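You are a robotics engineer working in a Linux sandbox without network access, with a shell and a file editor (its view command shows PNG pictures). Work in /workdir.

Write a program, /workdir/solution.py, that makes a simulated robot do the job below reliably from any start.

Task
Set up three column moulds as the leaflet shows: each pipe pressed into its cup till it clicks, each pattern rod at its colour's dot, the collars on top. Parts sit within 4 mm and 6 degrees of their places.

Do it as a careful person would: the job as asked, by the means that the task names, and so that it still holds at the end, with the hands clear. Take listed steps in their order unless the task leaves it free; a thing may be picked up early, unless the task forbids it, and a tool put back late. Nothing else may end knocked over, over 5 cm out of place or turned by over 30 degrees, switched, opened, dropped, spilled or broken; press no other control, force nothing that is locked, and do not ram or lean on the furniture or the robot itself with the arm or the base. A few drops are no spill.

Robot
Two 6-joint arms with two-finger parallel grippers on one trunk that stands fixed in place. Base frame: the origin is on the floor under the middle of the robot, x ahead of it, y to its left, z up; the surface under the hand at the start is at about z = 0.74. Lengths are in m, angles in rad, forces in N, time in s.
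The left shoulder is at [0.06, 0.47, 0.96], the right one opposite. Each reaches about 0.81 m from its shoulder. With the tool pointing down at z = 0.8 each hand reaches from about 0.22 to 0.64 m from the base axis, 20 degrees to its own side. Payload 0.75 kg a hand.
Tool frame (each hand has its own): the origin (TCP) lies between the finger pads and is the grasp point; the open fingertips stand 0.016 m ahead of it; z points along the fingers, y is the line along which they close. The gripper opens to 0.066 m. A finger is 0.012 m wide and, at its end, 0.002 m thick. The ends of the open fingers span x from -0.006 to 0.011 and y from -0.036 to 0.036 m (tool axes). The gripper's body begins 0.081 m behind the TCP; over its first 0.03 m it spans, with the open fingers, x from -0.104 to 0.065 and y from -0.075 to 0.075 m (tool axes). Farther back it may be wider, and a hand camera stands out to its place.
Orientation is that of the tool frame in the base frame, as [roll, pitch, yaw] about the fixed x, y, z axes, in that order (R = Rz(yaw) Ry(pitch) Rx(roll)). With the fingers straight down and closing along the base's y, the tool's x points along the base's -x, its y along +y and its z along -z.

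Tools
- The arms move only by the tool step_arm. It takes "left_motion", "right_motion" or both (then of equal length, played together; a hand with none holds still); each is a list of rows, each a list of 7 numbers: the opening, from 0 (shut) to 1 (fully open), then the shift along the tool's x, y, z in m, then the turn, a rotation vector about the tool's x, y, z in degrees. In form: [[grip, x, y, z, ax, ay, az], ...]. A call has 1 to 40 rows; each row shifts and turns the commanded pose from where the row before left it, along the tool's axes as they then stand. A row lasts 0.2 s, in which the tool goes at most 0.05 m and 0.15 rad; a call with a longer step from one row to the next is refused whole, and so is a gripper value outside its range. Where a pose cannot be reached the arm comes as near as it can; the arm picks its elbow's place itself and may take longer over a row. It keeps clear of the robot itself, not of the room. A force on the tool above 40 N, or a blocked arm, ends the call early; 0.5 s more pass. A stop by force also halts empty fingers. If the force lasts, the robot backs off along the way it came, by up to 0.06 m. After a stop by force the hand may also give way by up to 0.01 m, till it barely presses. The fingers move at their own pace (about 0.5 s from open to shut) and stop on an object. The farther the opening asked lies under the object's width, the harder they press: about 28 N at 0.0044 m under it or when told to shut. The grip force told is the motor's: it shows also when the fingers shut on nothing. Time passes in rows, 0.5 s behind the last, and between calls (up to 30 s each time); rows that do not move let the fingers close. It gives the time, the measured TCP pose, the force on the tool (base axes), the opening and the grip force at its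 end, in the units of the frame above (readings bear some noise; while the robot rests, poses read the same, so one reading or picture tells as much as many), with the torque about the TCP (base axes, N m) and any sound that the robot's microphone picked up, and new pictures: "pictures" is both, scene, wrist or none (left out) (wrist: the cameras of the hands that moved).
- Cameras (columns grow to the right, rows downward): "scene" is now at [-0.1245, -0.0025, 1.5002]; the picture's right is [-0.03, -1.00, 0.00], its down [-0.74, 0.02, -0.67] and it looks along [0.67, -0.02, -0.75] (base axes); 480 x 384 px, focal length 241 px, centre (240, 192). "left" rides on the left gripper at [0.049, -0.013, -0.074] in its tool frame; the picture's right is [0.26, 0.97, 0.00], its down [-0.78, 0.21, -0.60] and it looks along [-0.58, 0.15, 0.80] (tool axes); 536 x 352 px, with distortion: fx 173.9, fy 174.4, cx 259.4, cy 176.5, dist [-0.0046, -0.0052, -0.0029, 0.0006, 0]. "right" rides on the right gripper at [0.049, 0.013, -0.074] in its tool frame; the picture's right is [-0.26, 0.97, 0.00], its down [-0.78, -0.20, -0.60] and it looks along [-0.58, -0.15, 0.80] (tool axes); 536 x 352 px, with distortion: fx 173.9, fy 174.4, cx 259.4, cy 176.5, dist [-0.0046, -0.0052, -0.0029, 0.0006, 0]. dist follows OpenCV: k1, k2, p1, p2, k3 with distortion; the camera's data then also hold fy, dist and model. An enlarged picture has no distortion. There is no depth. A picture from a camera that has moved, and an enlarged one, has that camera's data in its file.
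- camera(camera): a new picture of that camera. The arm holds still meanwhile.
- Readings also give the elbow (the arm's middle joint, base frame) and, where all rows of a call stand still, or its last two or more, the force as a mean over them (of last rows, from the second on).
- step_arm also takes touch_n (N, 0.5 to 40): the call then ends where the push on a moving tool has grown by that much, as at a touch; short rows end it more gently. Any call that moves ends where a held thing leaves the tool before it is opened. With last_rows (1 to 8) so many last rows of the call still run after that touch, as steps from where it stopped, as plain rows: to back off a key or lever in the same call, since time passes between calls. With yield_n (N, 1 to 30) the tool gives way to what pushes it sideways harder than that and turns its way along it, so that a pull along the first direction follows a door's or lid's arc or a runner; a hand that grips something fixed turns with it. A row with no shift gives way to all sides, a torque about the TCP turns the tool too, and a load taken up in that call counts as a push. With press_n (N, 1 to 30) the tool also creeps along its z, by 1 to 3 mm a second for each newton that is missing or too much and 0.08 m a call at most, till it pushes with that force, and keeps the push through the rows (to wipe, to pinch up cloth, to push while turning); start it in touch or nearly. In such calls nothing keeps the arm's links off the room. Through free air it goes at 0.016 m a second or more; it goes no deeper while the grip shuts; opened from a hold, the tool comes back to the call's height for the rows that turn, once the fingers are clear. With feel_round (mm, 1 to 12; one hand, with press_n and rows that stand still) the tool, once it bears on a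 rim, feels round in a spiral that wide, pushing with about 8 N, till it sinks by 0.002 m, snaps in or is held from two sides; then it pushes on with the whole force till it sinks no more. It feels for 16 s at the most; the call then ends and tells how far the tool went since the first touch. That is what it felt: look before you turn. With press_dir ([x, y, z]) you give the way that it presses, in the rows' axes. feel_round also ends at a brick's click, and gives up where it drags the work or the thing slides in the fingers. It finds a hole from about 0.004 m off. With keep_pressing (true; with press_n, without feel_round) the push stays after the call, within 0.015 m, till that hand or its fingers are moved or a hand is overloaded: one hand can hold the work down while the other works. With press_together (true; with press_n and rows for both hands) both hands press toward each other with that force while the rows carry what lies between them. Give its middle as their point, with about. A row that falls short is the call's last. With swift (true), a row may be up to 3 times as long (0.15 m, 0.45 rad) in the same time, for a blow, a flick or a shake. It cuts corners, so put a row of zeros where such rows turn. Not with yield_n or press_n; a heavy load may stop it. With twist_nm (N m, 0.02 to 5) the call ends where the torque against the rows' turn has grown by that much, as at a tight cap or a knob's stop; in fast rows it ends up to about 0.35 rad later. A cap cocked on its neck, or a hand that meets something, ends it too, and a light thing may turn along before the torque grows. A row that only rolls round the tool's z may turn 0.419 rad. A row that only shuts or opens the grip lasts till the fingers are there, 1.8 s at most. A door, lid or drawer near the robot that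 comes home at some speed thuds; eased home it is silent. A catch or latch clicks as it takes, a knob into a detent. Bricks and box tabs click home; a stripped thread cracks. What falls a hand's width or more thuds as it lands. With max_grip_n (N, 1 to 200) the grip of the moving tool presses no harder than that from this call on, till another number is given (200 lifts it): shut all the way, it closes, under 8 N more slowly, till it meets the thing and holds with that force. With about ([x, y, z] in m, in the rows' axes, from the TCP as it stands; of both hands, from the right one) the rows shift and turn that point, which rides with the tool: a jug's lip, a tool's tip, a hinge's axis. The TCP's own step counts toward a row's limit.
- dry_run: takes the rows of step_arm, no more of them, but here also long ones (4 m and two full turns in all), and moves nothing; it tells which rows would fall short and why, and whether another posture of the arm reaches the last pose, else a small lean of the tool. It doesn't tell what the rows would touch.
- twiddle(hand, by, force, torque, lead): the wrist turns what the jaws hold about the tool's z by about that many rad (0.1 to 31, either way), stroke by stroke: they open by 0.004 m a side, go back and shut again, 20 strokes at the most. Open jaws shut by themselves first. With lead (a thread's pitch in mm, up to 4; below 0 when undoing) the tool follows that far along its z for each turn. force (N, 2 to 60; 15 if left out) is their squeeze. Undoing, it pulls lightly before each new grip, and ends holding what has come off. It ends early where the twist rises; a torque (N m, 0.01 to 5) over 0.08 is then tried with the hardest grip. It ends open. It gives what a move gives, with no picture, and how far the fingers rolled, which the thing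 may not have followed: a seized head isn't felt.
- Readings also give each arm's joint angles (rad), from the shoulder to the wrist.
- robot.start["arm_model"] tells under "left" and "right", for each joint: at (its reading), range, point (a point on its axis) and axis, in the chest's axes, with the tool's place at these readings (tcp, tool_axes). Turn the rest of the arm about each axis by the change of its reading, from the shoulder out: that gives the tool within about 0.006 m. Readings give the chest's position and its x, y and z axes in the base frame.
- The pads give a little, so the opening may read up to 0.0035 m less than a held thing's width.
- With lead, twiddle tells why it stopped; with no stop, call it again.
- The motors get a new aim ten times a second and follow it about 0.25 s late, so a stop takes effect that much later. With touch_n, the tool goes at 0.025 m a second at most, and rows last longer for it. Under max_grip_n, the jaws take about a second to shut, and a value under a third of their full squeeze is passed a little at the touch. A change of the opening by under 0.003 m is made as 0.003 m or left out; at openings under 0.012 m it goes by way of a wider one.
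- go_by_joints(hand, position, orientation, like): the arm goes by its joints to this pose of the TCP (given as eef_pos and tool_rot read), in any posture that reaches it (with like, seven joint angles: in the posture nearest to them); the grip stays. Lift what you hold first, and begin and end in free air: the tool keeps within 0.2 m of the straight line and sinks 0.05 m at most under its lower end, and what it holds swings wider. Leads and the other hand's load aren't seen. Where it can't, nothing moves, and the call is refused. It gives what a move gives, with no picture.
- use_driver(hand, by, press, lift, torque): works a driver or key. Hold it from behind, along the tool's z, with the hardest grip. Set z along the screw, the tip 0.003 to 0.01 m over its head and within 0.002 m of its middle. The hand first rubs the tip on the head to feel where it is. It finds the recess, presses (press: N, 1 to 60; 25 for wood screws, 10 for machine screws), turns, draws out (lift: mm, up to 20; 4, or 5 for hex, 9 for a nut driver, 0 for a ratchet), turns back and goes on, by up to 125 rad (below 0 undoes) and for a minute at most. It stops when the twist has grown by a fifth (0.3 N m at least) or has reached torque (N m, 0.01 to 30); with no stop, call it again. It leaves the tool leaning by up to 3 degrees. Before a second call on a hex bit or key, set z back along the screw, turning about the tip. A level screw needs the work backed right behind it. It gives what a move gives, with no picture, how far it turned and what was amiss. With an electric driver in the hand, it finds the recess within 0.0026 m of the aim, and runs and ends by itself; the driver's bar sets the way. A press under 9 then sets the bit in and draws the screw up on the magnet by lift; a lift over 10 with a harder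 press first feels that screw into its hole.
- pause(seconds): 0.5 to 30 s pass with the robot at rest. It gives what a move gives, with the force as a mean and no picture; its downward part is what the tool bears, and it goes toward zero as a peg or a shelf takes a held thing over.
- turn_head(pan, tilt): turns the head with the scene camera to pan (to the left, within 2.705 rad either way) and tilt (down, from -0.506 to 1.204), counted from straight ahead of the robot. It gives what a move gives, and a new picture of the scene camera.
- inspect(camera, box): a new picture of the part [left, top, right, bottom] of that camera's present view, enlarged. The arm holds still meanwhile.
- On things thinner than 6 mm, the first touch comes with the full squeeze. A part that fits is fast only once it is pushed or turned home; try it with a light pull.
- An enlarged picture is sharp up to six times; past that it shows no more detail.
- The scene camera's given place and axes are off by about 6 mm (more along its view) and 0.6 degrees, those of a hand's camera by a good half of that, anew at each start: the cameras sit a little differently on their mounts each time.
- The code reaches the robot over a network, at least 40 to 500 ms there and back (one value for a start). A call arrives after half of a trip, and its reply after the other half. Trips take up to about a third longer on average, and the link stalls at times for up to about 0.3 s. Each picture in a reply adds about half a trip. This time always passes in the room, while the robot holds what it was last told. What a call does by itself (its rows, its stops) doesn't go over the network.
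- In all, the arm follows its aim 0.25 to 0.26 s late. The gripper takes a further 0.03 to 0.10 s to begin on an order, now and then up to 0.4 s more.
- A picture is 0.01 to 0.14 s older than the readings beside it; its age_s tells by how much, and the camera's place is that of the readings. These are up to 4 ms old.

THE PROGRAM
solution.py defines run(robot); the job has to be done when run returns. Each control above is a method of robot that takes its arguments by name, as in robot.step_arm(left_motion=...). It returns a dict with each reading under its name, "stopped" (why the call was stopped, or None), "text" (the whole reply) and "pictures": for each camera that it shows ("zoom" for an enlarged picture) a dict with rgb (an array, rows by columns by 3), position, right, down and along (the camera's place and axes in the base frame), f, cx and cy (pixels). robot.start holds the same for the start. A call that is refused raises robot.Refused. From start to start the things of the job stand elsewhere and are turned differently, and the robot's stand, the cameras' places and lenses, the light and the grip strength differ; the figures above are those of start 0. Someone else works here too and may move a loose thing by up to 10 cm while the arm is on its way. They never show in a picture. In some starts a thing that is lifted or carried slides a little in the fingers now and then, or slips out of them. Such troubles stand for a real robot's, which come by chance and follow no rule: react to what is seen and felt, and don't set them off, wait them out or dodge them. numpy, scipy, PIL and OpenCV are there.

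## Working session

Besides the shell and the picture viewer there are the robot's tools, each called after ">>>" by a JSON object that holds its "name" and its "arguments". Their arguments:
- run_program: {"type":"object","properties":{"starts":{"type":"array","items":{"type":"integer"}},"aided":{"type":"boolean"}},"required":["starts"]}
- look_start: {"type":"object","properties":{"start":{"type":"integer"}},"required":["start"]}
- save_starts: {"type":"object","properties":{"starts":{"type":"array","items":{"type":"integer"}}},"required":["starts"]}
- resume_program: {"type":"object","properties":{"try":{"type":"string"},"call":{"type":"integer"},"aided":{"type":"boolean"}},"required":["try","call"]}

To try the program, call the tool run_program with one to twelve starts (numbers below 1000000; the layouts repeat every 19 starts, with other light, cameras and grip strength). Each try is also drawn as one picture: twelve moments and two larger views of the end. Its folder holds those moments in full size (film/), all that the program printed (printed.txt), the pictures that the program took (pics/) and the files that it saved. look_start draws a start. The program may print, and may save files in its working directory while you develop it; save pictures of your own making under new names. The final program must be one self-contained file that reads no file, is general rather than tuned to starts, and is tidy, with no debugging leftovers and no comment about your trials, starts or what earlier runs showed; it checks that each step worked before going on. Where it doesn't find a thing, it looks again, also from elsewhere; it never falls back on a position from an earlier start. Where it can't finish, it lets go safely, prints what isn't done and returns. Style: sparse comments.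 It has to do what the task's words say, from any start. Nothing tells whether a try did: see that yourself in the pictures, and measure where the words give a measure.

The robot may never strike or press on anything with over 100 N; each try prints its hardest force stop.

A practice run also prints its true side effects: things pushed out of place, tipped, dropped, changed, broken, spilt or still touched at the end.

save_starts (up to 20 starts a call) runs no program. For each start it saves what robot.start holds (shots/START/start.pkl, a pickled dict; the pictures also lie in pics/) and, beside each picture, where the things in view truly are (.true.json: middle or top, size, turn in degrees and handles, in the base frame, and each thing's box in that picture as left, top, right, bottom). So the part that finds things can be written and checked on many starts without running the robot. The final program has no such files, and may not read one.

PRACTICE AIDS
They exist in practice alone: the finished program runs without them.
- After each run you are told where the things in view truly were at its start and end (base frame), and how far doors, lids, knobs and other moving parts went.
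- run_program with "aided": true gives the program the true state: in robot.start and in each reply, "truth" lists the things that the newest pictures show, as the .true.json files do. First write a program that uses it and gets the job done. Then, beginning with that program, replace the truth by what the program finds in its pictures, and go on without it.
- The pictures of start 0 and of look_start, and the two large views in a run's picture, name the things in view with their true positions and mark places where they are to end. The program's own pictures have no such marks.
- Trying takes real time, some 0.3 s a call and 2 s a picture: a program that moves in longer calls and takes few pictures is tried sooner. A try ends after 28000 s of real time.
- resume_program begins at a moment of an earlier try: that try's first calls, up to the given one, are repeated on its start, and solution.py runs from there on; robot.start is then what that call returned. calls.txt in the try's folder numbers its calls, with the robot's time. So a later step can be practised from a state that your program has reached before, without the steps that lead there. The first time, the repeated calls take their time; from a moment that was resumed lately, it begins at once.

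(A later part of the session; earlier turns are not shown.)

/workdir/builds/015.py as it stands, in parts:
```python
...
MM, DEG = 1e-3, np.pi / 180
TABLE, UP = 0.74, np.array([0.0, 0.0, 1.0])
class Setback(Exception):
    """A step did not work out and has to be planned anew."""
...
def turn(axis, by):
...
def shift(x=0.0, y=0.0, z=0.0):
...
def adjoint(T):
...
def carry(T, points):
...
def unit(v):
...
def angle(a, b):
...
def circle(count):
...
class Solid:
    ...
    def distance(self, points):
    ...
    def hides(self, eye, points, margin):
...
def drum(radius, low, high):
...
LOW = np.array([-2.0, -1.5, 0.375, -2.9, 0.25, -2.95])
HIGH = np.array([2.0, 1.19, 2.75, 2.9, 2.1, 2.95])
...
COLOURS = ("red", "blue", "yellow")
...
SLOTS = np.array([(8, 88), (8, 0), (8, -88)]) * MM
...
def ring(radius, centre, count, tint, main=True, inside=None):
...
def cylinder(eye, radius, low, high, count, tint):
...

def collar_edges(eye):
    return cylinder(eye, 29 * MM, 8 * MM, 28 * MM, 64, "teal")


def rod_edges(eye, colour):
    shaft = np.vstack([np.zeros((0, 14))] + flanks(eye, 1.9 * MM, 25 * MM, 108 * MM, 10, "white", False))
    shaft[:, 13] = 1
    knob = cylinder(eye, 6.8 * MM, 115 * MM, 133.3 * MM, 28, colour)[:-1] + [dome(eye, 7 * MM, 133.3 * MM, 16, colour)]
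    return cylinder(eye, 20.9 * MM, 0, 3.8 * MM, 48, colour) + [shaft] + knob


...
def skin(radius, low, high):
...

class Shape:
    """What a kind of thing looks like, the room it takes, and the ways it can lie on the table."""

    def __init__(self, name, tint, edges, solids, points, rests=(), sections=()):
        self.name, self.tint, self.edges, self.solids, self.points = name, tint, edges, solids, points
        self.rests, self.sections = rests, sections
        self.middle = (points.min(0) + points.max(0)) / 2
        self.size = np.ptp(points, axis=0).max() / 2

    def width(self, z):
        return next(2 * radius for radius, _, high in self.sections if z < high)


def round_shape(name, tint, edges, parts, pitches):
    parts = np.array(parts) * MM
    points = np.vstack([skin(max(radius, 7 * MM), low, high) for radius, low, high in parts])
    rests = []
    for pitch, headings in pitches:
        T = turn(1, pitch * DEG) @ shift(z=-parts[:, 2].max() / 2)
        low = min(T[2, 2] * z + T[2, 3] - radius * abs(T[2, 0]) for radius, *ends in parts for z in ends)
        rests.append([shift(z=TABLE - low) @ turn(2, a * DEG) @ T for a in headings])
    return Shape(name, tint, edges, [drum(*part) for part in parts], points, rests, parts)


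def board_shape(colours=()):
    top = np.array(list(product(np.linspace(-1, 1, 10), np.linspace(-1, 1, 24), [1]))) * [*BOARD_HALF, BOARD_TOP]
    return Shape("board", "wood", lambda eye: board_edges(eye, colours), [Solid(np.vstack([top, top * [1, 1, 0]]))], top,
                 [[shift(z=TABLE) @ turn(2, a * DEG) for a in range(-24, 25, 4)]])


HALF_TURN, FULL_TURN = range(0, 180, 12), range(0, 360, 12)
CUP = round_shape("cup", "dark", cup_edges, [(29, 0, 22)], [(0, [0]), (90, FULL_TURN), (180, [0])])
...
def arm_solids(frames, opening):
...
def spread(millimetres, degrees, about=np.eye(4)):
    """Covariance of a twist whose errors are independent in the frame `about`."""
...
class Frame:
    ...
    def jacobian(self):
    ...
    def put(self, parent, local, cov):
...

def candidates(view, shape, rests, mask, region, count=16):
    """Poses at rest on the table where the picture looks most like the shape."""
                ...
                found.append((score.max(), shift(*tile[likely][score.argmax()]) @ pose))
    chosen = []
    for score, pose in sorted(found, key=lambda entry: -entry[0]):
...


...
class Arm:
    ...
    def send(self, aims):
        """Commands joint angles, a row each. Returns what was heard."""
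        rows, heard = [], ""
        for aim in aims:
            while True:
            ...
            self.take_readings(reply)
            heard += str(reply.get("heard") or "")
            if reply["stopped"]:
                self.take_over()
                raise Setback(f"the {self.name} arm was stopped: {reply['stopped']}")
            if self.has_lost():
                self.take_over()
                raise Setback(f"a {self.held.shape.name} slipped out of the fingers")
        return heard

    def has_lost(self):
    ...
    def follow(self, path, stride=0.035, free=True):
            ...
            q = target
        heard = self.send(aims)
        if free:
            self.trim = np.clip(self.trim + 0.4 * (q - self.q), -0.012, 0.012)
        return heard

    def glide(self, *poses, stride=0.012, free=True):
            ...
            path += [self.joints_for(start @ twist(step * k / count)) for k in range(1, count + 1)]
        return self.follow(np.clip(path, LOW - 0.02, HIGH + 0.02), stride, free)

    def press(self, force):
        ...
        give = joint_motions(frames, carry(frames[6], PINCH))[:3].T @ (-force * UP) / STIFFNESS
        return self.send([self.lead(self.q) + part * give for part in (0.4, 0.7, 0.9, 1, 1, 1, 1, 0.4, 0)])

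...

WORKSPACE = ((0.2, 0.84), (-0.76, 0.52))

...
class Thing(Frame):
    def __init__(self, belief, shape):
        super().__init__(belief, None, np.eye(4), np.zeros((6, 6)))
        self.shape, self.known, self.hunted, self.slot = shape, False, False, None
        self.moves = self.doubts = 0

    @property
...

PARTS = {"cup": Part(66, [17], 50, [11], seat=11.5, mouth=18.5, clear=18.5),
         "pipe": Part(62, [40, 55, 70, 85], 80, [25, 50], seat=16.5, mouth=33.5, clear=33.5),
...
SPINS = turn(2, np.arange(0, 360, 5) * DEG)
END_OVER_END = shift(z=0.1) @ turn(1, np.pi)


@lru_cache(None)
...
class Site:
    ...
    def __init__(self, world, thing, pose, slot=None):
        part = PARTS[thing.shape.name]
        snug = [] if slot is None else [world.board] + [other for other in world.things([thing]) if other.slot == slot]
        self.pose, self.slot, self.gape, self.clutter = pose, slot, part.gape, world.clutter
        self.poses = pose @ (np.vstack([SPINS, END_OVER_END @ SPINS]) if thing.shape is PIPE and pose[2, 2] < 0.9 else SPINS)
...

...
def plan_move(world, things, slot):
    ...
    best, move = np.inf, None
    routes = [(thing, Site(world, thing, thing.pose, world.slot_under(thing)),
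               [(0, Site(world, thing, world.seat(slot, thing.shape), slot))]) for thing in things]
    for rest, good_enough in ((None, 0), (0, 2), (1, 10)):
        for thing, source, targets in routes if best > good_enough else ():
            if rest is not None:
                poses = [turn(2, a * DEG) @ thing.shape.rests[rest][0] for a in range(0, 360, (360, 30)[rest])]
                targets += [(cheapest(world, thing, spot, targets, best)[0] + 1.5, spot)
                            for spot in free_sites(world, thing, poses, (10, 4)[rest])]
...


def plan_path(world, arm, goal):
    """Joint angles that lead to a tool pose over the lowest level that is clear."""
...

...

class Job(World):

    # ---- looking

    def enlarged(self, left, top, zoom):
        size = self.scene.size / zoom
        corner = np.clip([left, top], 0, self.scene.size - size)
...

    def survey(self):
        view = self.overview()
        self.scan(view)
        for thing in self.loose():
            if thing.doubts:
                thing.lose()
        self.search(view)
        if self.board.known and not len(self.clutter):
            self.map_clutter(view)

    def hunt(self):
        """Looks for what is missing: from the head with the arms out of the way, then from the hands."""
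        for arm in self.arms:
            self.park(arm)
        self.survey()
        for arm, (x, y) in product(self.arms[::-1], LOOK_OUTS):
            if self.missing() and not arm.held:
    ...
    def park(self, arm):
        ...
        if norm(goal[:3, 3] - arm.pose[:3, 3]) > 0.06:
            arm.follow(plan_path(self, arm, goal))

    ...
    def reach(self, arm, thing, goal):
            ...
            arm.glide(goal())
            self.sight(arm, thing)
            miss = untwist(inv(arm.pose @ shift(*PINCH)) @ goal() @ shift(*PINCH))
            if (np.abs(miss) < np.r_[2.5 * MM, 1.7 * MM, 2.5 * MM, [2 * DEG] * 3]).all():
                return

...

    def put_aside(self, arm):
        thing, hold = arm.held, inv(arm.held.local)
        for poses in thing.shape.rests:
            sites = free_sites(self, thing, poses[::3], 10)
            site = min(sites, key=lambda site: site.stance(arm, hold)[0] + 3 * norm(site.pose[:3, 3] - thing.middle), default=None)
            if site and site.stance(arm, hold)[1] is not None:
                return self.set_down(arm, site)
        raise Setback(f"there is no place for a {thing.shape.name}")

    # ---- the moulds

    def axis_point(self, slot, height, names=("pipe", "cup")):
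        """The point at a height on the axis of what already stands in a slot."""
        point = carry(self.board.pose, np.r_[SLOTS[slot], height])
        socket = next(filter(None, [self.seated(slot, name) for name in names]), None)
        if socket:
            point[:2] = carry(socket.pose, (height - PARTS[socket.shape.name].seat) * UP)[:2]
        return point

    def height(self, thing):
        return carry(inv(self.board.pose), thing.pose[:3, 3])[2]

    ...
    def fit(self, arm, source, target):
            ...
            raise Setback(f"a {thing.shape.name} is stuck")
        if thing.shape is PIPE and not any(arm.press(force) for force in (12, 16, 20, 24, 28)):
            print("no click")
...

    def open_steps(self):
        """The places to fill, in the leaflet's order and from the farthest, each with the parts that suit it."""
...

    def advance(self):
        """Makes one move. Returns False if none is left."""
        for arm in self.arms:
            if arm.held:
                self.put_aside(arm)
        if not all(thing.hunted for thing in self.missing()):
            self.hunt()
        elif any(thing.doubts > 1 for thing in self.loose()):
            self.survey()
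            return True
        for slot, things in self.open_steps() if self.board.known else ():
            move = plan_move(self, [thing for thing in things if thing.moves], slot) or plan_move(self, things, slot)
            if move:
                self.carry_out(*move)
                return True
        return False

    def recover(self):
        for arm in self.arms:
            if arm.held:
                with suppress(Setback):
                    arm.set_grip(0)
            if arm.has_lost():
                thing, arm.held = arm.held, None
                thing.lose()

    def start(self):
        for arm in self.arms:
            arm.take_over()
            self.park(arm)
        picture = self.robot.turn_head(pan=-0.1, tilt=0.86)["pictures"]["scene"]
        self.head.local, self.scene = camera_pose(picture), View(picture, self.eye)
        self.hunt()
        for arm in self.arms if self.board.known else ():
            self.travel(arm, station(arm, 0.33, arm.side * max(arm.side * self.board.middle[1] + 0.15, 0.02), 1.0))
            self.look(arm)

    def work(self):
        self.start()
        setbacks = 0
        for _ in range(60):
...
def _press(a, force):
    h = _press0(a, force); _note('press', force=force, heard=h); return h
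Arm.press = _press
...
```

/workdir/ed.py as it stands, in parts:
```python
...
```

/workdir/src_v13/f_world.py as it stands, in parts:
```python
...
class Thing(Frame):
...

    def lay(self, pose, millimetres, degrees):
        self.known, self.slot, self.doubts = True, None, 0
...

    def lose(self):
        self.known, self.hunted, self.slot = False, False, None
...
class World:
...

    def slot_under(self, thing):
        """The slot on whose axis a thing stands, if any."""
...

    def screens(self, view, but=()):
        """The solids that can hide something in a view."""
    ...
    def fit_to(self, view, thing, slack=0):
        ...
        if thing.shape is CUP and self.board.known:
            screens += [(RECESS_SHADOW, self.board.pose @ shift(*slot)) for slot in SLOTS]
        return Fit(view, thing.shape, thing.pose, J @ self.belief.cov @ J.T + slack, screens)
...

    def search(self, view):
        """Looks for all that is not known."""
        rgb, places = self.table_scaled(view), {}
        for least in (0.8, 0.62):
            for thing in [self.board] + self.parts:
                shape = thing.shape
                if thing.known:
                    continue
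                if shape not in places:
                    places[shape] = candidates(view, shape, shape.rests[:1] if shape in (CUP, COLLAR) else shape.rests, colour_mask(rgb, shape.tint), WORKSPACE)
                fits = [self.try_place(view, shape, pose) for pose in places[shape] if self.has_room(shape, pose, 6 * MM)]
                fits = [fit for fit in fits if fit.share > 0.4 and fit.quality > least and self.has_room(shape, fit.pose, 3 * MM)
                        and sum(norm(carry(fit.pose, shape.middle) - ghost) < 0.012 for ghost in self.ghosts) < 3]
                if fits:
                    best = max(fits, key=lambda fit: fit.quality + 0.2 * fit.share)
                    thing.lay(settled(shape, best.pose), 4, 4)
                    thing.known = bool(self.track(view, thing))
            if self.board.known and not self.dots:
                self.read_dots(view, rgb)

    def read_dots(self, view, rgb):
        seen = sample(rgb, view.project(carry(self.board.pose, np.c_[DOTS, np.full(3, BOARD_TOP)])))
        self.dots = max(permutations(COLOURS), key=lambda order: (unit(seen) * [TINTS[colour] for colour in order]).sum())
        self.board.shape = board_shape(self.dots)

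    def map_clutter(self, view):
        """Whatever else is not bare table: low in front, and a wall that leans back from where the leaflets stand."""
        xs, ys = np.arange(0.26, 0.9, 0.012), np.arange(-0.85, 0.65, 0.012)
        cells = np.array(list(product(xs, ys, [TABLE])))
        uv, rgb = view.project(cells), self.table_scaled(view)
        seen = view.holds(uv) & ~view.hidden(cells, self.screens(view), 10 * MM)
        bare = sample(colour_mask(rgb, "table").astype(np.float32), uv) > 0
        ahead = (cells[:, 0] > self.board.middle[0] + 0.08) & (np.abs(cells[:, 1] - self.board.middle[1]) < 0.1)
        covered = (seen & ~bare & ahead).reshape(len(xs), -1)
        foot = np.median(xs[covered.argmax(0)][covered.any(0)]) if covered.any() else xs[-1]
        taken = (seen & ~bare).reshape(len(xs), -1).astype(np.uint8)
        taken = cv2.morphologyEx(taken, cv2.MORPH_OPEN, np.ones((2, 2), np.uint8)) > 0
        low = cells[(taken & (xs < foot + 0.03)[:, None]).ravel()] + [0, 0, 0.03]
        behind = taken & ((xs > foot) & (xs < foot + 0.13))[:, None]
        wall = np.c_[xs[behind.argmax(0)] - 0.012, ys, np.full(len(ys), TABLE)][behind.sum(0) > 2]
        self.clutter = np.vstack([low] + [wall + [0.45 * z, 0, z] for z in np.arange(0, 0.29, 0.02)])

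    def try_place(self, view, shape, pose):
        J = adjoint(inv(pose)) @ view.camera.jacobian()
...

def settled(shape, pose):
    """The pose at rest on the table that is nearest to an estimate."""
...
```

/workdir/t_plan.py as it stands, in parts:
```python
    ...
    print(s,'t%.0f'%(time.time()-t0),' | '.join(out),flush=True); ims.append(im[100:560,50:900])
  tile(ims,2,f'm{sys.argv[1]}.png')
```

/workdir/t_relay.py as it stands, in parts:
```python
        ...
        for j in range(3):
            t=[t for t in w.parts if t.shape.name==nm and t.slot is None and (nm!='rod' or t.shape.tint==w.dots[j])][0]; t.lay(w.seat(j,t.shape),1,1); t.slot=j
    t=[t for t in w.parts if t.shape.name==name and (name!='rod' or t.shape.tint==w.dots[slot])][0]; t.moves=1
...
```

```bash
cd /workdir && python3 - <<'E'
from ed import *
# ---- shapes
between('b',"def collar_edges(eye):","def rod_edges",'''def collar_edges(eye):
    drums = cylinder(eye, 29 * MM, 9.8 * MM, 28 * MM, 64, "teal"), cylinder(eye, 21.3 * MM, 0.8 * MM, 9.8 * MM, 48, "teal")
    outline = [rows[~other.hides(eye, 2 * rows[:, :3] - eye, 0)] for rows, other in zip(map(np.vstack, drums), COLLAR.solids[::-1])]
    near, far = (9 * MM, 0) if eye[2] > 0 else (0, 9 * MM)
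    hole = ring(9.8 * MM, (0, 0, near), 32, "teal") * np.where(np.isin(range(14), (9, 10, 11)), -1, 1)
    far_end, funnel = [norm(eye[:2] + (hole[:, :2] - eye[:2]) * (z - eye[2]) / (near - eye[2]), axis=1) for z in (far, 28 * MM)]
    return outline + [hole[(far_end < 9.8 * MM) & (funnel < 26 * MM)]]


''')
between('b',"class Shape:","def board_shape",'''class Shape:
    """What a kind of thing looks like, the room it takes, and the ways it can rest on the table or lean on something."""

    def __init__(self, name, tint, edges, solids, points, rests=(), leans=(), sections=()):
        self.name, self.tint, self.edges, self.solids, self.points = name, tint, edges, solids, points
        self.rests, self.leans, self.sections = rests, list(leans), sections
        self.middle = (points.min(0) + points.max(0)) / 2
        self.size = np.ptp(points, axis=0).max() / 2

    def width(self, z):
        return next(2 * radius for radius, _, high in self.sections if z < high)


def round_shape(name, tint, edges, sections, rests, steepest):
    sections = np.array(sections) * MM
    points = np.vstack([skin(max(radius, 7 * MM), low, high) for radius, low, high in sections])

    def on_table(pitch, step):
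        T = turn(1, pitch * DEG) @ shift(z=-sections[:, 2].max() / 2)
        low = min(T[2, 2] * z + T[2, 3] - radius * abs(T[2, 0]) for radius, *ends in sections for z in ends)
        return [shift(z=TABLE - low) @ turn(2, a * DEG) @ T for a in np.arange(0, 360, step / max(abs(T[2, 0]), 0.01))]

    return Shape(name, tint, edges, [drum(*section) for section in sections], points, [on_table(pitch, 12) for pitch in rests],
                 sum([on_table(pitch, 15) for pitch in range(15, steepest + 1, 15)], []), sections)


''')
between('b',"HALF_TURN, FULL_TURN","RECESS_SHADOW",'''CUP = round_shape("cup", "dark", cup_edges, [(29, 0, 22)], [0], 45)
PIPE = round_shape("pipe", "white", pipe_edges, [(25, 0, 100)], [0, 90], 75)
COLLAR = round_shape("collar", "teal", collar_edges, [(21.5, 0, 10), (29, 10, 28)], [0, 90, 180], 165)
RODS = [round_shape("rod", colour, lambda eye, colour=colour: rod_edges(eye, colour),
                    [(21, 0, 4), (2, 4, 115), (7, 115, 140)], [0, 96], 120) for colour in COLOURS]

''')
# ---- candidates
between('d',"def candidates(","    chosen = []",'''def candidates(view, shape, poses, mask, region, count=16):
    """The places on the table where the picture looks most like the shape in one of the poses."""
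    step, side, found = 5 * MM, 20 if view.camera.pose[2, 3] > TABLE + 0.6 else 10, []
    tile = step * (np.array(list(product(range(side), range(side), [0]))) - [(side - 1) / 2, (side - 1) / 2, 0])
    for x, y in product(*[np.arange(low, high, side * step) + side * step / 2 for low, high in region]):
        if sample(mask, view.project(tile * (1 + 12 / side) + [x, y, TABLE + 0.01])).sum() < 3:
            continue
        for pose in shift(x, y) @ np.array(poses):
            edges = Edges(view, shape, pose)
            uv = edges.placings(view, np.c_[pose[:3, :3], np.zeros((3, 3))], tile)
            probes = np.flatnonzero(edges.main)[::5]
            rim, band = uv[:, probes], (edges.normal * edges.scale[:, None] * 3.5 * MM)[probes].astype(np.float32)
            likely = (sample(mask, rim - band) > sample(mask, rim + band)).mean(1) > 0.3
            if likely.any():
                score = view.match(uv[likely], edges, 1.5 if np.median(edges.scale) * step < 3 else 3)
                found.append((score.max(), shift(*tile[likely][score.argmax()]) @ pose))
''')
# ---- world
between('f',"    def lay(self","    def lose(self)",'''    def lay(self, pose, cov):
        self.known, self.slot, self.doubts = True, None, 0
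        self.put(None, pose, cov)

''')
between('f',"    def slot_under","    def screens",'''    def slot_under(self, shape, pose):
        """The slot on whose axis a part stands, if any."""
        off = norm(SLOTS - carry(inv(self.board.pose) @ pose, shape.middle)[:2], axis=1)
        return int(off.argmin()) if self.board.known and off.min() < 0.012 and pose[2, 2] > 0.9 else None

    def sockets(self, slot, shape):
        """The things that a part in a slot sits in or on."""
        return [] if slot is None else [self.board] + [t for t in self.things() if t.slot == slot and t.shape.name != shape.name]

    def has_room(self, shape, pose, overlap, but=()):
        points = np.vstack([carry(pose, shape.points), carry(pose, shape.middle)])
        return all(solid.distance(carry(inv(T), points)).min() > -overlap for thing in self.things(but) for solid, T in thing.solids())

''')
between('f',"    def search(self","    def read_dots",'''    def search(self, view):
        """Looks for all that is not known, first at rest on the table, then however it may have fallen."""
        rgb = self.table_scaled(view)
        for fallen, least in ((False, 0.85), (True, 0.62)):
            for thing in self.missing():
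                shape, best = thing.shape, (0, None, None)
                for pose, cov in self.guesses(view, rgb, shape, fallen):
                    J = adjoint(inv(pose)) @ view.camera.jacobian()
                    fit = Fit(view, shape, pose, J @ self.belief.cov @ J.T + cov, self.screens(view))
                    score = fit.quality + 0.2 * fit.share - 0.06 * fit.surprise / 3 if fit.share > 0.4 else 0
                    if score > best[0] and fit.quality > least and self.is_credible(shape, fit.pose):
                        best = score, fit.pose, cov
                if best[0]:
                    thing.lay(*self.placed(shape, best[1]))
                    thing.known = bool(self.track(view, thing))
                if self.board.known and not self.dots:
                    self.read_dots(view, rgb)

    def guesses(self, view, rgb, shape, fallen):
        mask = colour_mask(rgb, shape.tint).astype(np.float32)
        for other in self.things():
            if other.shape is shape:
                cv2.fillConvexPoly(mask, cv2.convexHull(view.project(carry(other.pose, shape.points)).astype(np.int32)), 0)
        for pose in candidates(view, shape, sum(shape.rests, shape.leans if fallen else []), mask, WORKSPACE):
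            sight = unit(view.camera.pose[:3, 3] - carry(pose, shape.middle))
            nearer = (shift(*sight * by) @ pose for by in np.arange(0, 0.15 if fallen else 0.004, 0.005))
            pose = next((T for T in nearer if self.has_room(shape, T, 4 * MM)), None)
            if pose is not None:
                yield self.placed(shape, pose)
        for slot in range(3) if self.board.known else ():
            if not self.seated(slot, shape.name):
                yield self.placed(shape, self.seat(slot, shape))

    def placed(self, shape, pose):
        """A pose and its covariance: a thing rests on the table, unless it touches another."""
        if self.has_room(shape, pose, -8 * MM):
            pose = settled(shape, pose)
            return pose, lying_spread(shape, pose, 3, 4)
        return pose, spread(5, 6, shift(*shape.middle))

    def is_credible(self, shape, pose):
        return (self.has_room(shape, pose, 6 * MM, self.sockets(self.slot_under(shape, pose), shape))
                and sum(norm(carry(pose, shape.middle) - ghost) < 0.012 for ghost in self.ghosts) < 3)

''')
between('f',"    def try_place","def settled","\n")
sub('g','''        snug = [] if slot is None else [world.board] + [other for other in world.things([thing]) if other.slot == slot]
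''','''        snug = world.sockets(slot, thing.shape)
''')
sub('g',"world.slot_under(thing))","world.slot_under(thing.shape, thing.pose))")
sub('g','''    for rest, good_enough in ((None, 0), (0, 2), (1, 10)):
        for thing, source, targets in routes if best > good_enough else ():
            if rest is not None:
                poses = [turn(2, a * DEG) @ thing.shape.rests[rest][0] for a in range(0, 360, (360, 30)[rest])]
''','''    for rest, good_enough in ((None, 0), (0, 2), (1, 10)):
        for thing, source, targets in routes if best > good_enough else ():
            if rest in range(len(thing.shape.rests)):
                poses = thing.shape.rests[rest][::2]
''')
sub('g','Part(66, [17], 50, [11],','Part(66, [17], 50, [17],')
E
grep -n "\.lay(" src/*.py t_*.py | cut -c1-150; cat viz.py | head -40; sed -n '/def map_clutter/,$p' src/f_world.py | tail -16
```

```text
src/f_world.py:138:                    thing.lay(*self.placed(shape, best[1]))
t_miss.py:11:    t.lay(settled(shape,f.pose),4,4); J=t.jacobian_from(v.camera); g=Fit(v,shape,t.pose,J@w.belief.cov@J.T,w.screens(v,[t])); print('  se
t_plan.py:7:        for t,p in zip([w.board]+w.parts,P): t.lay(p,2,2)
t_plan.py:30:                t.lay(dst.pose,2,2); t.moves+=1
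t_relay.py:10:        t.lay(dst.pose,2,2); t.moves+=1
t_relay.py:18:            t=[t for t in w.parts if t.shape.name==nm and t.slot is None and (nm!='rod' or t.shape.tint==w.dots[j])][0]; t.lay(w.seat(j,
t_relay.py:24:    t.lay(pose,2,2); rel=inv(w.board.pose)@pose
# helpers that need the program's namespace: exec after it
KIND={'end cup':'cup','mould pipe':'pipe','pouring collar':'collar','red pattern rod':'red','blue pattern rod':'blue','yellow pattern rod':'yellow'}
def label(t): return t.shape.tint if t.shape.name=='rod' else t.shape.name
def overlay(w,v,k=1.5,things=None,text=''):
    im=cv2.resize(np.clip(v.rgb,0,255).astype('u1'),None,fx=k,fy=k,interpolation=cv2.INTER_CUBIC)
    for t in things or w.things():
        e=Edges(v,t.shape,t.pose,w.screens(v,[t]))
        if len(e.uv)<2: continue
        off,con=v.nearest_edges(e,2); ok=(con>4)&(np.abs(off)<np.clip(0.6*MM*e.scale,0.8,1.5))
        for p,o in zip(e.uv,ok): cv2.circle(im,tuple(((p+0.5)*k*16-8).astype(int)),14,(0,255,0) if o else (255,0,255),-1,cv2.LINE_AA,4)
    cv2.putText(im,text,(4,14),0,0.5,(255,255,0),1,cv2.LINE_AA)
    return im
def truth_errors(w,truth):
    out=[]
    for t in w.parts:
        C=[np.array(x['centre']) for x in truth if KIND.get(x['name'])==label(t)]
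        if t.known and C: d=min((t.middle-c for c in C),key=norm); out.append((label(t),d/MM))
        elif not t.known: out.append((label(t),None))
    return out
        covered = (seen & ~bare & ahead).reshape(len(xs), -1)
        foot = np.median(xs[covered.argmax(0)][covered.any(0)]) if covered.any() else xs[-1]
        taken = (seen & ~bare).reshape(len(xs), -1).astype(np.uint8)
        taken = cv2.morphologyEx(taken, cv2.MORPH_OPEN, np.ones((2, 2), np.uint8)) > 0
        low = cells[(taken & (xs < foot + 0.03)[:, None]).ravel()] + [0, 0, 0.03]
        behind = taken & ((xs > foot) & (xs < foot + 0.13))[:, None]
        wall = np.c_[xs[behind.argmax(0)] - 0.012, ys, np.full(len(ys), TABLE)][behind.sum(0) > 2]
        self.clutter = np.vstack([low] + [wall + [0.45 * z, 0, z] for z in np.arange(0, 0.29, 0.02)])


def settled(shape, pose):
    """The pose at rest on the table that is nearest to an estimate."""
    rest = min((poses[0] for poses in shape.rests), key=lambda T: abs(T[2, 2] - pose[2, 2]))
    axis = 2 if abs(rest[2, 2]) < 0.7 else 0
    rest = turn(2, np.arctan2(pose[1, axis], pose[0, axis]) - np.arctan2(rest[1, axis], rest[0, axis])) @ rest
    return shift(*carry(pose - rest, shape.middle)[:2]) @ rest
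```

```bash
cd /workdir && python3 - <<'E'
from ed import *
sub('f',"shape, best = thing.shape, (0, None, None)","shape, best = thing.shape, (0, None)")
sub('f',"best = score, fit.pose, cov","best = score, fit.pose")
sub('f',"0.06 * fit.surprise / 3","0.02 * fit.surprise")
sub('f',"if self.has_room(shape, pose, -8 * MM):","if not shape.leans or self.has_room(shape, pose, -8 * MM):")
sub('f',"self.guesses(view, rgb, shape, fallen):","self.guesses(view, rgb, shape, fallen and shape.leans):")
between('g',"def plan_path(",None,'''class Flight:
    """The way of a hand, and of what it holds, from where it is to a tool pose."""

    def __init__(self, world, arm):
        self.arm, self.points, self.clutter = arm, cloud(world.things([arm.held])), world.clutter
        self.unseen = 0.13 if world.missing() else 0

    def solids(self, q):
        frames, held = self.arm.frames(q), self.arm.held
        load = [(solid, frames[6] @ held.local) for solid in held.shape.solids] if held else []
        return arm_solids(frames, self.arm.opening)[:-1] + load

    def room(self, q):
        solids = self.solids(q)
        height = headroom(solids)
        return min(max(height + 0.008 - self.unseen, min(height, 0.01)), gap(solids, self.points), gap(solids, self.clutter) + 0.01)

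    def raised(self, T, level):
        heights = np.linspace(T[2, 3], level, 1 + int(np.ceil(max(level - T[2, 3], 0) / 0.04)))
        return [np.clip(self.arm.joints_for(shift(z=z - T[2, 3]) @ T), LOW, HIGH) for z in heights]

    def leg(self, start, end):
        """The clearance, the way up and the way down of a crossing on the lowest level that is clear."""
        best = -np.inf, None, None
        for level in np.arange(min(start[2, 3], end[2, 3]), 1.16, 0.03):
            up, down, least = self.raised(start, level), self.raised(end, level)[::-1], MARGIN
            for q in between(up[-1], down[0]):
                least = min(least, self.room(q))
                if least <= best[0]:
                    break
            best = (least, up, down) if least > best[0] + 0.001 else best
            if least >= MARGIN:
                break
        return best

    def exposure(self, path):
        """How far and how high the held part goes, counted more where it is over other things."""
        held = self.arm.held
        poses = [self.arm.frames(q)[6] @ held.local for a, b in zip(path, path[1:]) for q in between(a, b)]
        middles = np.array([carry(T, held.shape.middle) for T in poses])
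        heights = np.array([carry(T, held.shape.points)[:, 2].min() - TABLE for T in poses])
        above = cKDTree(np.vstack([self.points, self.clutter])[:, :2]).query(middles[:, :2])[0] < 0.035
        return norm(np.diff(middles, axis=0), axis=1) @ (0.03 + heights + 0.15 * above)[1:]

    def to(self, goal):
        """Joint angles to go through. A held part stays low and goes round things where it can."""
        least, up, down = self.leg(self.arm.pose, goal)
        ways = [(least, up + down)]
        for spot in np.vstack([circle(8) * 0.11, circle(6) * 0.2]) if self.arm.held else ():
            via = shift(*spot) @ shift(z=0.03 - headroom(self.solids(down[-1]))) @ goal
            q = self.arm.joints_for(via)
            if strain(q) < 3 and self.room(q) >= MARGIN:
                first, rise, there = self.leg(self.arm.pose, via)
                second, climb, descent = self.leg(self.arm.frames(there[0])[6], goal)
                ways.append((min(first, second), rise + climb + descent))
        least, path = min(ways, key=lambda way: self.exposure(way[1]) - 5 * way[0]) if self.arm.held else ways[0]
        if least < 0.003:
            raise Setback("no clear way")
        return path[1:]


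def between(a, b):
    return np.linspace(a, b, 3 + int(np.abs(b - a) @ [0.6, 0.5, 0.4, 0.15, 0.25, 0.08] / 0.02))
''')
sub('g','END_OVER_END = shift(z=0.1) @ turn(1, np.pi)\n','END_OVER_END = shift(z=0.1) @ turn(1, np.pi)\nMARGIN = 0.028\n')
sub('h',"            arm.follow(plan_path(self, arm, goal))","            arm.follow(Flight(self, arm).to(goal))")
sub('h',"        arm.follow(plan_path(self, arm, goal))","        arm.follow(Flight(self, arm).to(goal))")
E
sed -i 's/t\.lay(p,2,2)/t.lay(p,lying_spread(t.shape,p,2,2))/; s/t\.lay(dst\.pose,2,2)/t.lay(dst.pose,lying_spread(t.shape,dst.pose,2,2))/' t_plan.py t_relay.py; sed -i 's/t\.lay(w\.seat(j,t\.shape),1,1)/t.lay(w.seat(j,t.shape),spread(1,1))/; s/t\.lay(pose,2,2)/t.lay(pose,spread(1,1))/' t_relay.py
cat > t_fly.py <<'E'
from t_plan import *
ims=[]
for s in map(int,sys.argv[1:]):
    w,v=cached(s); im=np.clip(v.rgb,0,255).astype('u1').copy(); out=[]
    far=lambda k:-min(norm(carry(w.board.pose,np.r_[SLOTS[k],0])-a.shoulder[:3,3]) for a in w.arms)
    for name in PARTS:
        for slot in sorted(range(3),key=far):
            for tries in range(4):
                T=[t for t in w.parts if t.shape.name==name and t.slot is None and (name!='rod' or t.shape.tint==w.dots[slot])]
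                t,arm,hold,src,dst=plan_move(w,[t for t in T if t.moves],slot) or plan_move(w,T,slot); fin=dst.slot is not None
                tool=src.stance(arm,hold)[1]; local=inv(tool)@t.pose
                if t.shape is PIPE and local[2,2]>0: local=local@END_OVER_END
                arm.q=arm.joints_for(shift(z=src.rise)@tool); arm.held=t; t.put(arm,local,0); arm.opening=t.shape.width(carry(hold,PINCH)[2])
                goal=shift(z=0.022+(PARTS[name].clear-PARTS[name].seat)*fin)@dst.stance(arm,inv(local))[1]
                t0=time.time(); F=Flight(w,arm); path=[arm.q]+F.to(goal); dt=time.time()-t0; l,u,d=F.leg(arm.pose,goal)
                Q=[q for a,b in zip(path,path[1:]) for q in between(a,b)]; P=[arm.frames(q)[6]@local for q in Q]; H=[carry(p,t.shape.points)[:,2].min()-TABLE for p in P]
                out.append('%s %d>%d r%d>%d %.0fs'%(name[:3],F.exposure(u+d)*1e3,F.exposure(path)*1e3,l/MM,min(F.room(q) for q in Q)/MM,dt))
                uv=v.project(np.array([[*carry(p,t.shape.middle)[:2],TABLE] for p in P])).astype(int)
                for a,b,h in zip(uv,uv[1:],H): cv2.line(im,tuple(a),tuple(b),(0,255,0) if h<.045 else (255,255,0) if h<.09 else (255,0,0),1,cv2.LINE_AA)
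                arm.held=None; t.lay(dst.pose,spread(1,1)); t.moves+=1
                if fin: t.slot=slot; break
    print(s,' | '.join(out),flush=True); ims.append(im[130:560,100:860])
tile(ims,1,f'm{sys.argv[1]}.png')
E
export OMP_NUM_THREADS=1; (timeout 550 python3 t_fly.py 0 14 > o1.txt 2>&1 & timeout 550 python3 t_fly.py 2 15 > o2.txt 2>&1; wait); cat o1.txt o2.txt | cut -c1-620; python3 -c "
from dev import *
tile([cv2.imread(f)[...,::-1] for f in ('m0.png','m2.png')],2)"
```

```text
0 cup 30>30 r28>21 0s | cup 18>18 r28>29 0s | cup 58>58 r28>21 0s | cup 62>62 r28>30 0s | cup 63>63 r28>21 0s | pip 83>63 r28>21 1s | pip 157>109 r28>21 1s | pip 52>50 r28>30 1s | pip 118>103 r28>21 1s | rod 114>93 r28>21 2s | rod 103>99 r28>21 3s | rod 64>64 r28>6 2s | col 188>188 r28>13 3s | col 128>116 r28>21 2s | col 120>111 r28>21 2s
14 cup 40>40 r28>21 0s | cup 66>63 r28>21 1s | cup 69>69 r28>21 0s | pip 69>69 r28>21 0s | pip 37>25 r28>28 1s | pip 129>106 r28>21 0s | pip 76>72 r28>30 1s | pip 155>112 r28>21 1s | rod 91>81 r28>21 2s | rod 70>56 r28>21 2s | rod 76>73 r28>21 2s | col 168>168 r28>21 2s | col 128>127 r28>21 1s | col 153>153 r28>21 2s
2 cup 32>32 r28>21 0s | cup 67>67 r28>21 0s | cup 73>67 r28>29 0s | cup 61>61 r28>21 0s | pip 83>67 r28>21 1s | pip 14>14 r28>29 0s | pip 108>100 r28>21 0s | pip 89>56 r28>30 1s | pip 103>99 r28>21 1s | rod 85>78 r28>21 3s | rod 87>87 r28>6 2s | rod 72>71 r28>21 3s | col 170>170 r28>21 3s | col 136>136 r28>21 2s | col 106>106 r28>21 3s
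15 cup 35>35 r28>21 0s | cup 30>30 r28>21 1s | cup 72>72 r28>23 1s | cup 66>66 r28>21 0s | pip 84>56 r28>21 2s | pip 69>58 r28>21 2s | pip 151>50 r28>29 2s | pip 114>102 r28>21 1s | rod 74>60 r27>21 2s | rod 104>58 r28>30 1s | rod 131>77 r28>21 2s | rod 64>64 r28>6 2s | col 128>119 r28>21 1s | col 29>10 r28>28 1s | col 117>109 r28>21 2s | col 113>113 r28>21 3s
```

View /workdir/m.png

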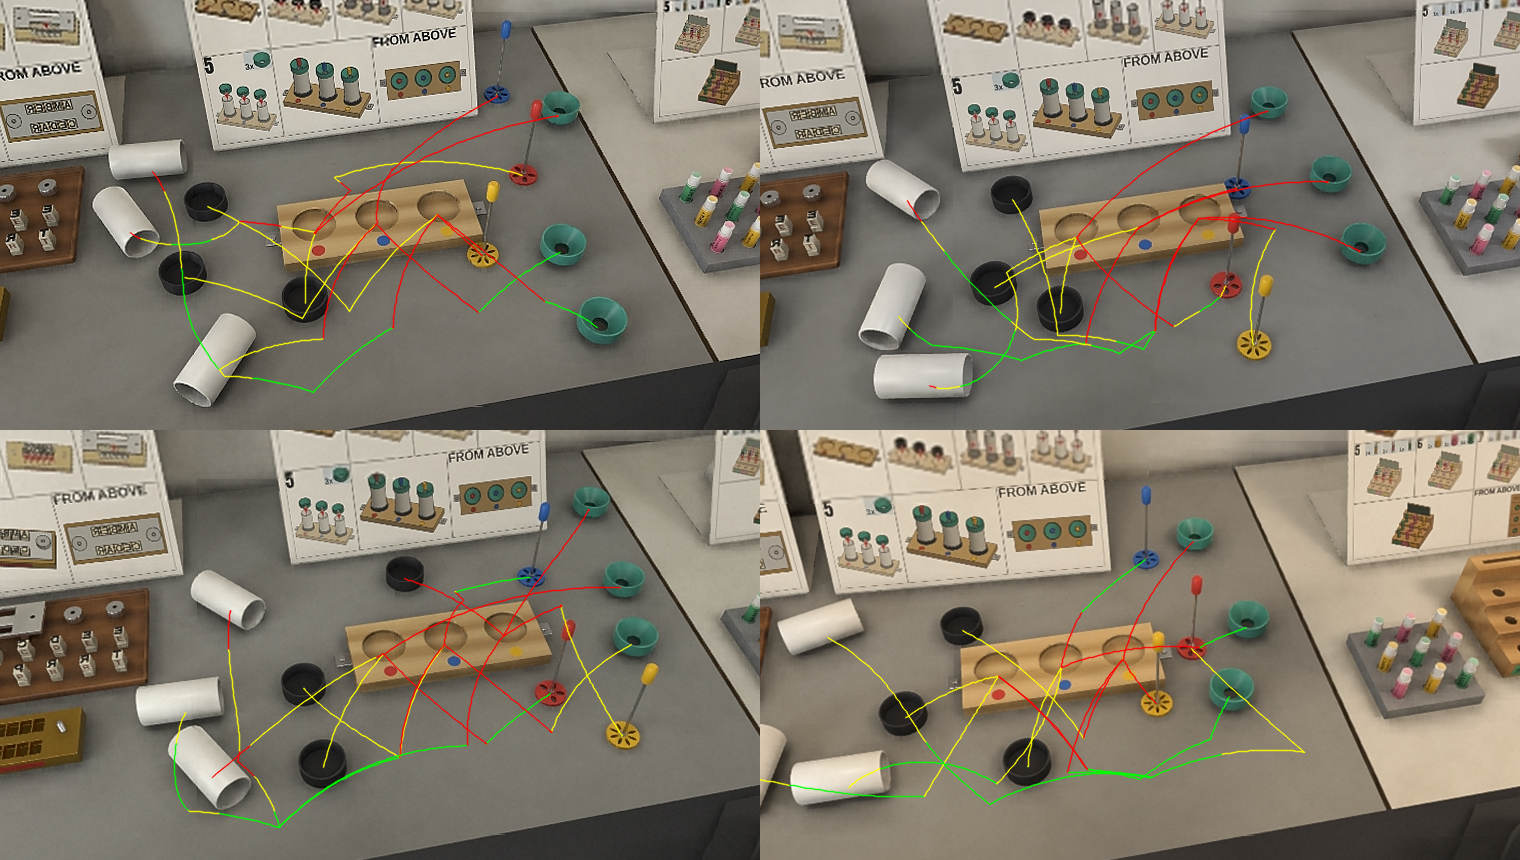

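```bash
cd /workdir && python3 - <<'E'
from ed import *
sub('g','''        above = cKDTree(np.vstack([self.points, self.clutter])[:, :2]).query(middles[:, :2])[0] < 0.035
''','''        above = (cKDTree(self.points[:, :2]).query(middles[:, :2])[0] < 0.035) | (cKDTree(self.clutter).query(middles)[0] < 0.11)
''')
sub('g','counted more where it is over other things."""','counted more over other things and near the clutter."""')
# ---- arm: clicks
sub('e','''        """Commands joint angles, a row each. Returns what was heard."""
        rows, heard = [], ""
''','''        """Commands joint angles, a row each."""
        rows = []
''')
sub('e','''            heard += str(reply.get("heard") or "")
''','''            if self.held and any(sound in str(reply.get("heard")) for sound in ("snap", "click")):
                self.held.clicked = True
''')
sub('e','''slipped out of the fingers")
        return heard
''','''slipped out of the fingers")
''')
sub('e',"        heard = self.send(aims)\n","        self.send(aims)\n")
sub('e',"-0.012, 0.012)\n        return heard\n","-0.012, 0.012)\n")
sub('e',"        return self.follow(np.clip","        self.follow(np.clip")
sub('e',"        return self.send([self.lead(self.q)","        self.send([self.lead(self.q)")
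sub('f','''        self.shape, self.known, self.hunted, self.slot = shape, False, False, None
        self.moves = self.doubts = 0
''','''        self.shape, self.slot = shape, None
        self.known = self.hunted = self.clicked = False
        self.moves = self.doubts = self.fittings = 0
''')
sub('f',"(-0.76, 0.52))","(-0.76, 0.58))")
# ---- job
sub('h','''class Job(World):
''','''class Job(World):
    def __init__(self, robot):
        super().__init__(robot)
        picture = robot.turn_head(pan=-0.1, tilt=0.86)["pictures"]["scene"]
        self.head.local, self.scene, self.checked = camera_pose(picture), View(picture, self.eye), False
''')
between('h',"    def survey(self):","    def hunt(self)",'''    def survey(self):
        view = self.overview()
        self.scan(view)
        for thing in self.loose():
            if thing.doubts:
                thing.lose()
        self.search(view)
        if self.board.known and not len(self.clutter):
            self.map_clutter(view)
        for slot in range(3):
            top = next(filter(None, [self.seated(slot, name) for name in reversed(PARTS)]), None)
            if top and top.doubts and not self.missing() and self.scan(self.close_up(top.middle), top) is False:
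                top.lose()
                self.search(view)

''')
sub('h','''        self.sight(arm, thing)
        self.reach(arm, thing, lambda: over(''','''        self.sight(arm, thing)
        if norm(carry(thing.pose - site.pose, thing.shape.middle)) > 0.015 or angle(thing.pose[:3, 2], site.pose[:3, 2]) > 9 * DEG:
            raise Setback(f"a {thing.shape.name} lies otherwise than it seemed")
        self.reach(arm, thing, lambda: over(''')
between('h',"    def put_aside(self, arm):","    # ---- the moulds",'''    def put_aside(self, arm):
        thing, slot = arm.held, self.slot_under(arm.held.shape, arm.held.pose)
        self.lift(arm, 0.01 if slot is None else max(PARTS[thing.shape.name].clear - self.height(thing), 0) + 0.01)
        hold = inv(thing.local)
        for poses in thing.shape.rests:
            sites = free_sites(self, thing, poses[::3], 10)
            site = min(sites, key=lambda site: site.stance(arm, hold)[0] + 3 * norm(site.pose[:3, 3] - thing.middle), default=None)
            if site and site.stance(arm, hold)[1] is not None:
                return self.set_down(arm, site)
        self.let_go(arm)

    def let_go(self, arm):
        """Lowers the held part onto whatever lies below it."""
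        thing, flight = arm.held, Flight(self, arm)
        way = (shift(z=-depth) @ arm.pose for depth in np.arange(0, 0.5, 0.004))
        with suppress(Setback):
            arm.glide(next(tool for tool in way if flight.room(arm.joints_for(tool)) < 0.008), free=False)
        self.release(arm, None, thing.pose, spread(3, 3))
        thing.lose()

''')
between('h','''        if thing.shape is PIPE and not any(arm.press''',"    def open_steps",'''        for force in (12, 16, 20, 24, 28) if thing.shape is PIPE else ():
            if not thing.clicked:
                with suppress(Setback):
                    arm.press(force)
        foot = carry(inv(self.board.pose), self.axis_point(slot, part.seat))
        self.unsettle(slot)
        thing.slot, thing.fittings = slot, thing.fittings + 1
        self.release(arm, self.board, shift(*foot), spread((0.8, 0.8, 0.7), 0.7))
        if self.watch(arm, thing) - {None} == {False}:
            thing.lose()
            raise Setback(f"a {thing.shape.name} does not sit in its place")
        if thing.shape is PIPE and not thing.clicked and thing.fittings < 3:
            thing.slot = None
            raise Setback("a pipe did not click")

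''')
between('h',"    def advance(self):",None,'''    def advance(self):
        """Makes one move, or a last check of the table. Returns False once nothing is left to do."""
        for arm in self.arms:
            if arm.held:
                self.put_aside(arm)
        if not all(thing.hunted for thing in self.missing()):
            self.hunt()
        elif any(thing.doubts > 1 for thing in self.loose()):
            self.survey()
            return True
        for slot, things in self.open_steps() if self.board.known else ():
            move = plan_move(self, [thing for thing in things if thing.moves], slot) or plan_move(self, things, slot)
            if move:
                self.checked = False
                self.carry_out(*move)
                return True
        if self.checked:
            return False
        self.checked = True
        self.hunt()
        return True

    def recover(self):
        for arm in self.arms:
            if arm.held:
                with suppress(Setback):
                    arm.set_grip(0)
            if arm.has_lost():
                thing, arm.held = arm.held, None
                thing.lose()

    def start(self):
        for arm in self.arms:
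            arm.take_over()
        self.hunt()
        for arm in self.arms if self.board.known else ():
            self.travel(arm, station(arm, 0.33, arm.side * max(arm.side * self.board.middle[1] + 0.15, 0.02), 1.0))
            self.look(arm)

    def finish(self):
        for arm, step in product(self.arms, (self.put_aside, self.let_go, self.park)):
            if arm.held or step == self.park:
                with suppress(Setback):
                    step(arm)
        for name, slot in product(PARTS, range(3)):
            thing = self.seated(slot, name)
            if not thing:
                print(f"not done: the {name} of mould {slot + 1} from the left is not in place")
            elif thing.shape is PIPE and not thing.clicked:
                print(f"not done: the pipe of mould {slot + 1} from the left has not clicked")

    def work(self):
        with suppress(Setback):
            self.start()
        setbacks = 0
        for _ in range(90):
            try:
                if setbacks > 20 or not self.advance():
                    break
            except (Setback, self.robot.Refused) as why:
                print("setback:", why)
                setbacks += 1
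                self.recover()
        self.finish()


def run(robot):
    Job(robot).work()
''')
sub('z',"    h = _press0(a, force); _note('press', force=force, heard=h); return h","    try: _press0(a, force)\n    finally: _note('press', force=force, heard=a.held.clicked)")
sub('e','''raise Setback(f"the {self.name} arm was stopped: {reply['stopped']}")''','''raise Setback(str(reply["stopped"]).split(";")[0])''')
E
export OMP_NUM_THREADS=1; (timeout 550 python3 t_survey.py 0 1 2 3 4 5 6 7 8 9 > o1.txt 2>&1 & timeout 550 python3 t_survey.py 10 11 12 13 14 15 16 17 18 > o2.txt 2>&1; wait); cat o1.txt o2.txt | cut -c1-200
```

```text
0 f 711 t23.9 board [ 515.29 -126.31] missing [] max err 10.7 | 1 +.+....++++++ 1 +++++..+..+.. 1 +.......++.++ 1 +++..+..+..+. | mean [ 5.63 -6.21] sd [1.83 1.22]
1 f 712 t26.1 board [518.41 -18.1 ] missing [] max err 11.5 | 1 ++....+++++++ 1 .++++++.+.... 1 +++..+.+.+++. 1 +++..+++..... | mean [8.52 1.59] sd [1.43 1.07]
2 f 709 t23.2 board [ 513.31 -126.13] missing [] max err 16.2 | 1 ...+...++++++ 1 +++++++..++.. 1 +.......+..+. 1 +.+.+++.+.... | mean [ 3.83 -5.69] sd [1.85 1.38]
3 f 710 t22.0 board [ 499.7 -173. ] missing [] max err 12.9 | 1 ........X.+++ 1 +++++..+++.+. 1 +.......+.+.+ 1 +++.+.+.+.+.+ | mean [-9.46 -2.49] sd [1.15 0.61]
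4 f 708 t24.8 board [497.25 -25.89] missing [] max err 16.5 | 1 +.+....++++++ 1 .++++++..+... 1 +++...+++.+++ 1 +++.+.+.+.... | mean [-11.28  -5.7 ] sd [1.82 1.01]
5 f 706 t25.1 board [ 511.56 -235.14] missing [] max err 18.2 | 1 .......++++++ 1 +++++..+...+. 1 +.......+++.+ 1 +++.+.+..++.. | mean [  2.15 -13.92] sd [3.76 2.26]
6 f 709 t25.3 board [ 513.77 -332.59] missing [] max err 15.0 | 1 ........+.+++ 1 ++..+++++++.+ 1 ........+..++ 1 +++.+++.+..++ | mean [  4.63 -11.97] sd [0.75 0.74]
7 f 709 t24.1 board [ 511.78 -167.45] missing [] max err 6.0 | 1 .+.....++.+++ 1 ++.++.+.++... 1 ++.....+..+.+ 1 +++.++++..+.+ | mean [1.77 2.77] sd [1.65 0.95]
8 f 709 t23.7 board [ 560.05 -122.63] missing [] max err 3.6 | 1 +.+...++.++++ 1 +++++.+.+.... 1 +......+.+.++ 1 +++.++++..... | mean [ 0.5  -2.55] sd [0.72 0.63]
9 f 711 t22.3 board [509.73 -12.78] missing [] max err 8.6 | 1 +......+++++. 1 .+++++++..... 1 +.+.+...++++. 1 +.+.++....... | mean [0.51 7.14] sd [0.59 0.59]
10 f 711 t20.2 board [ 498.17 -319.17] missing [] max err 13.1 | 1 .........++++ 1 ++.++++.++++. 1 .......+.++.+ 1 +++++.++.++.+ | mean [-10.01   0.31] sd [2.  2.5]
11 f 711 t20.4 board [ 511.02 -168.78] missing [] max err 6.1 | 1 ........X++++ 1 +++++.+..+... 1 +.+.....++.++ 1 ++++++..++... | mean [1.6  1.22] sd [2.33 1.42]
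12 f 716 t21.2 board [ 561.34 -229.58] missing [] max err 12.4 | 1 .......X..+++ 1 +++++++.+++.. 1 +......++.+++ 1 ++++++.+....+ | mean [ 2.   -8.78] sd [1.63 1.14]
13 f 712 t22.5 board [ 514.19 -228.97] missing [] max err 13.0 | 1 .......++++++ 1 +.+++.++.+... 1 +......++..++ 1 +++.+.+++...+ | mean [ 4.12 -8.26] sd [1.39 0.89]
14 f 713 t22.4 board [ 512.68 -216.74] missing [] max err 17.2 | 1 +.....+++++++ 1 ++++++..+++.. 1 +......+...++ 1 +.+.++...+.+. | mean [3.96 2.45] sd [4.11 1.61]
15 f 710 t17.3 board [517.28 -19.9 ] missing [] max err 20.4 | 1 +.+..+.++++++ 1 .++.+++..+... 1 ++.....++.+.. 1 ++...++.+.... | mean [ 7.97 -0.12] sd [2.54 0.91]
16 f 710 t22.8 board [501.59 -25.06] missing [] max err 11.8 | 1 +.+....+++.++ 1 .++++++.+.... 1 +.++..++.++++ 1 +.++..++..... | mean [-7.82 -5.14] sd [1.6  0.75]
17 f 711 t23.9 board [512.   -12.73] missing [] max err 8.8 | 1 +.+...++++++. 1 .++++++..+.+. 1 ++.....++.+.+ 1 +++..++.+.... | mean [2.17 6.81] sd [0.5  0.84]
18 f 716 t24.2 board [505.76 -25.16] missing [] max err 8.1 | 1 +.....++++.++ 1 .++++++.+.... 1 +.+....+..++. 1 +++..+++..... | mean [-3.72 -5.44] sd [0.84 0.84]
```

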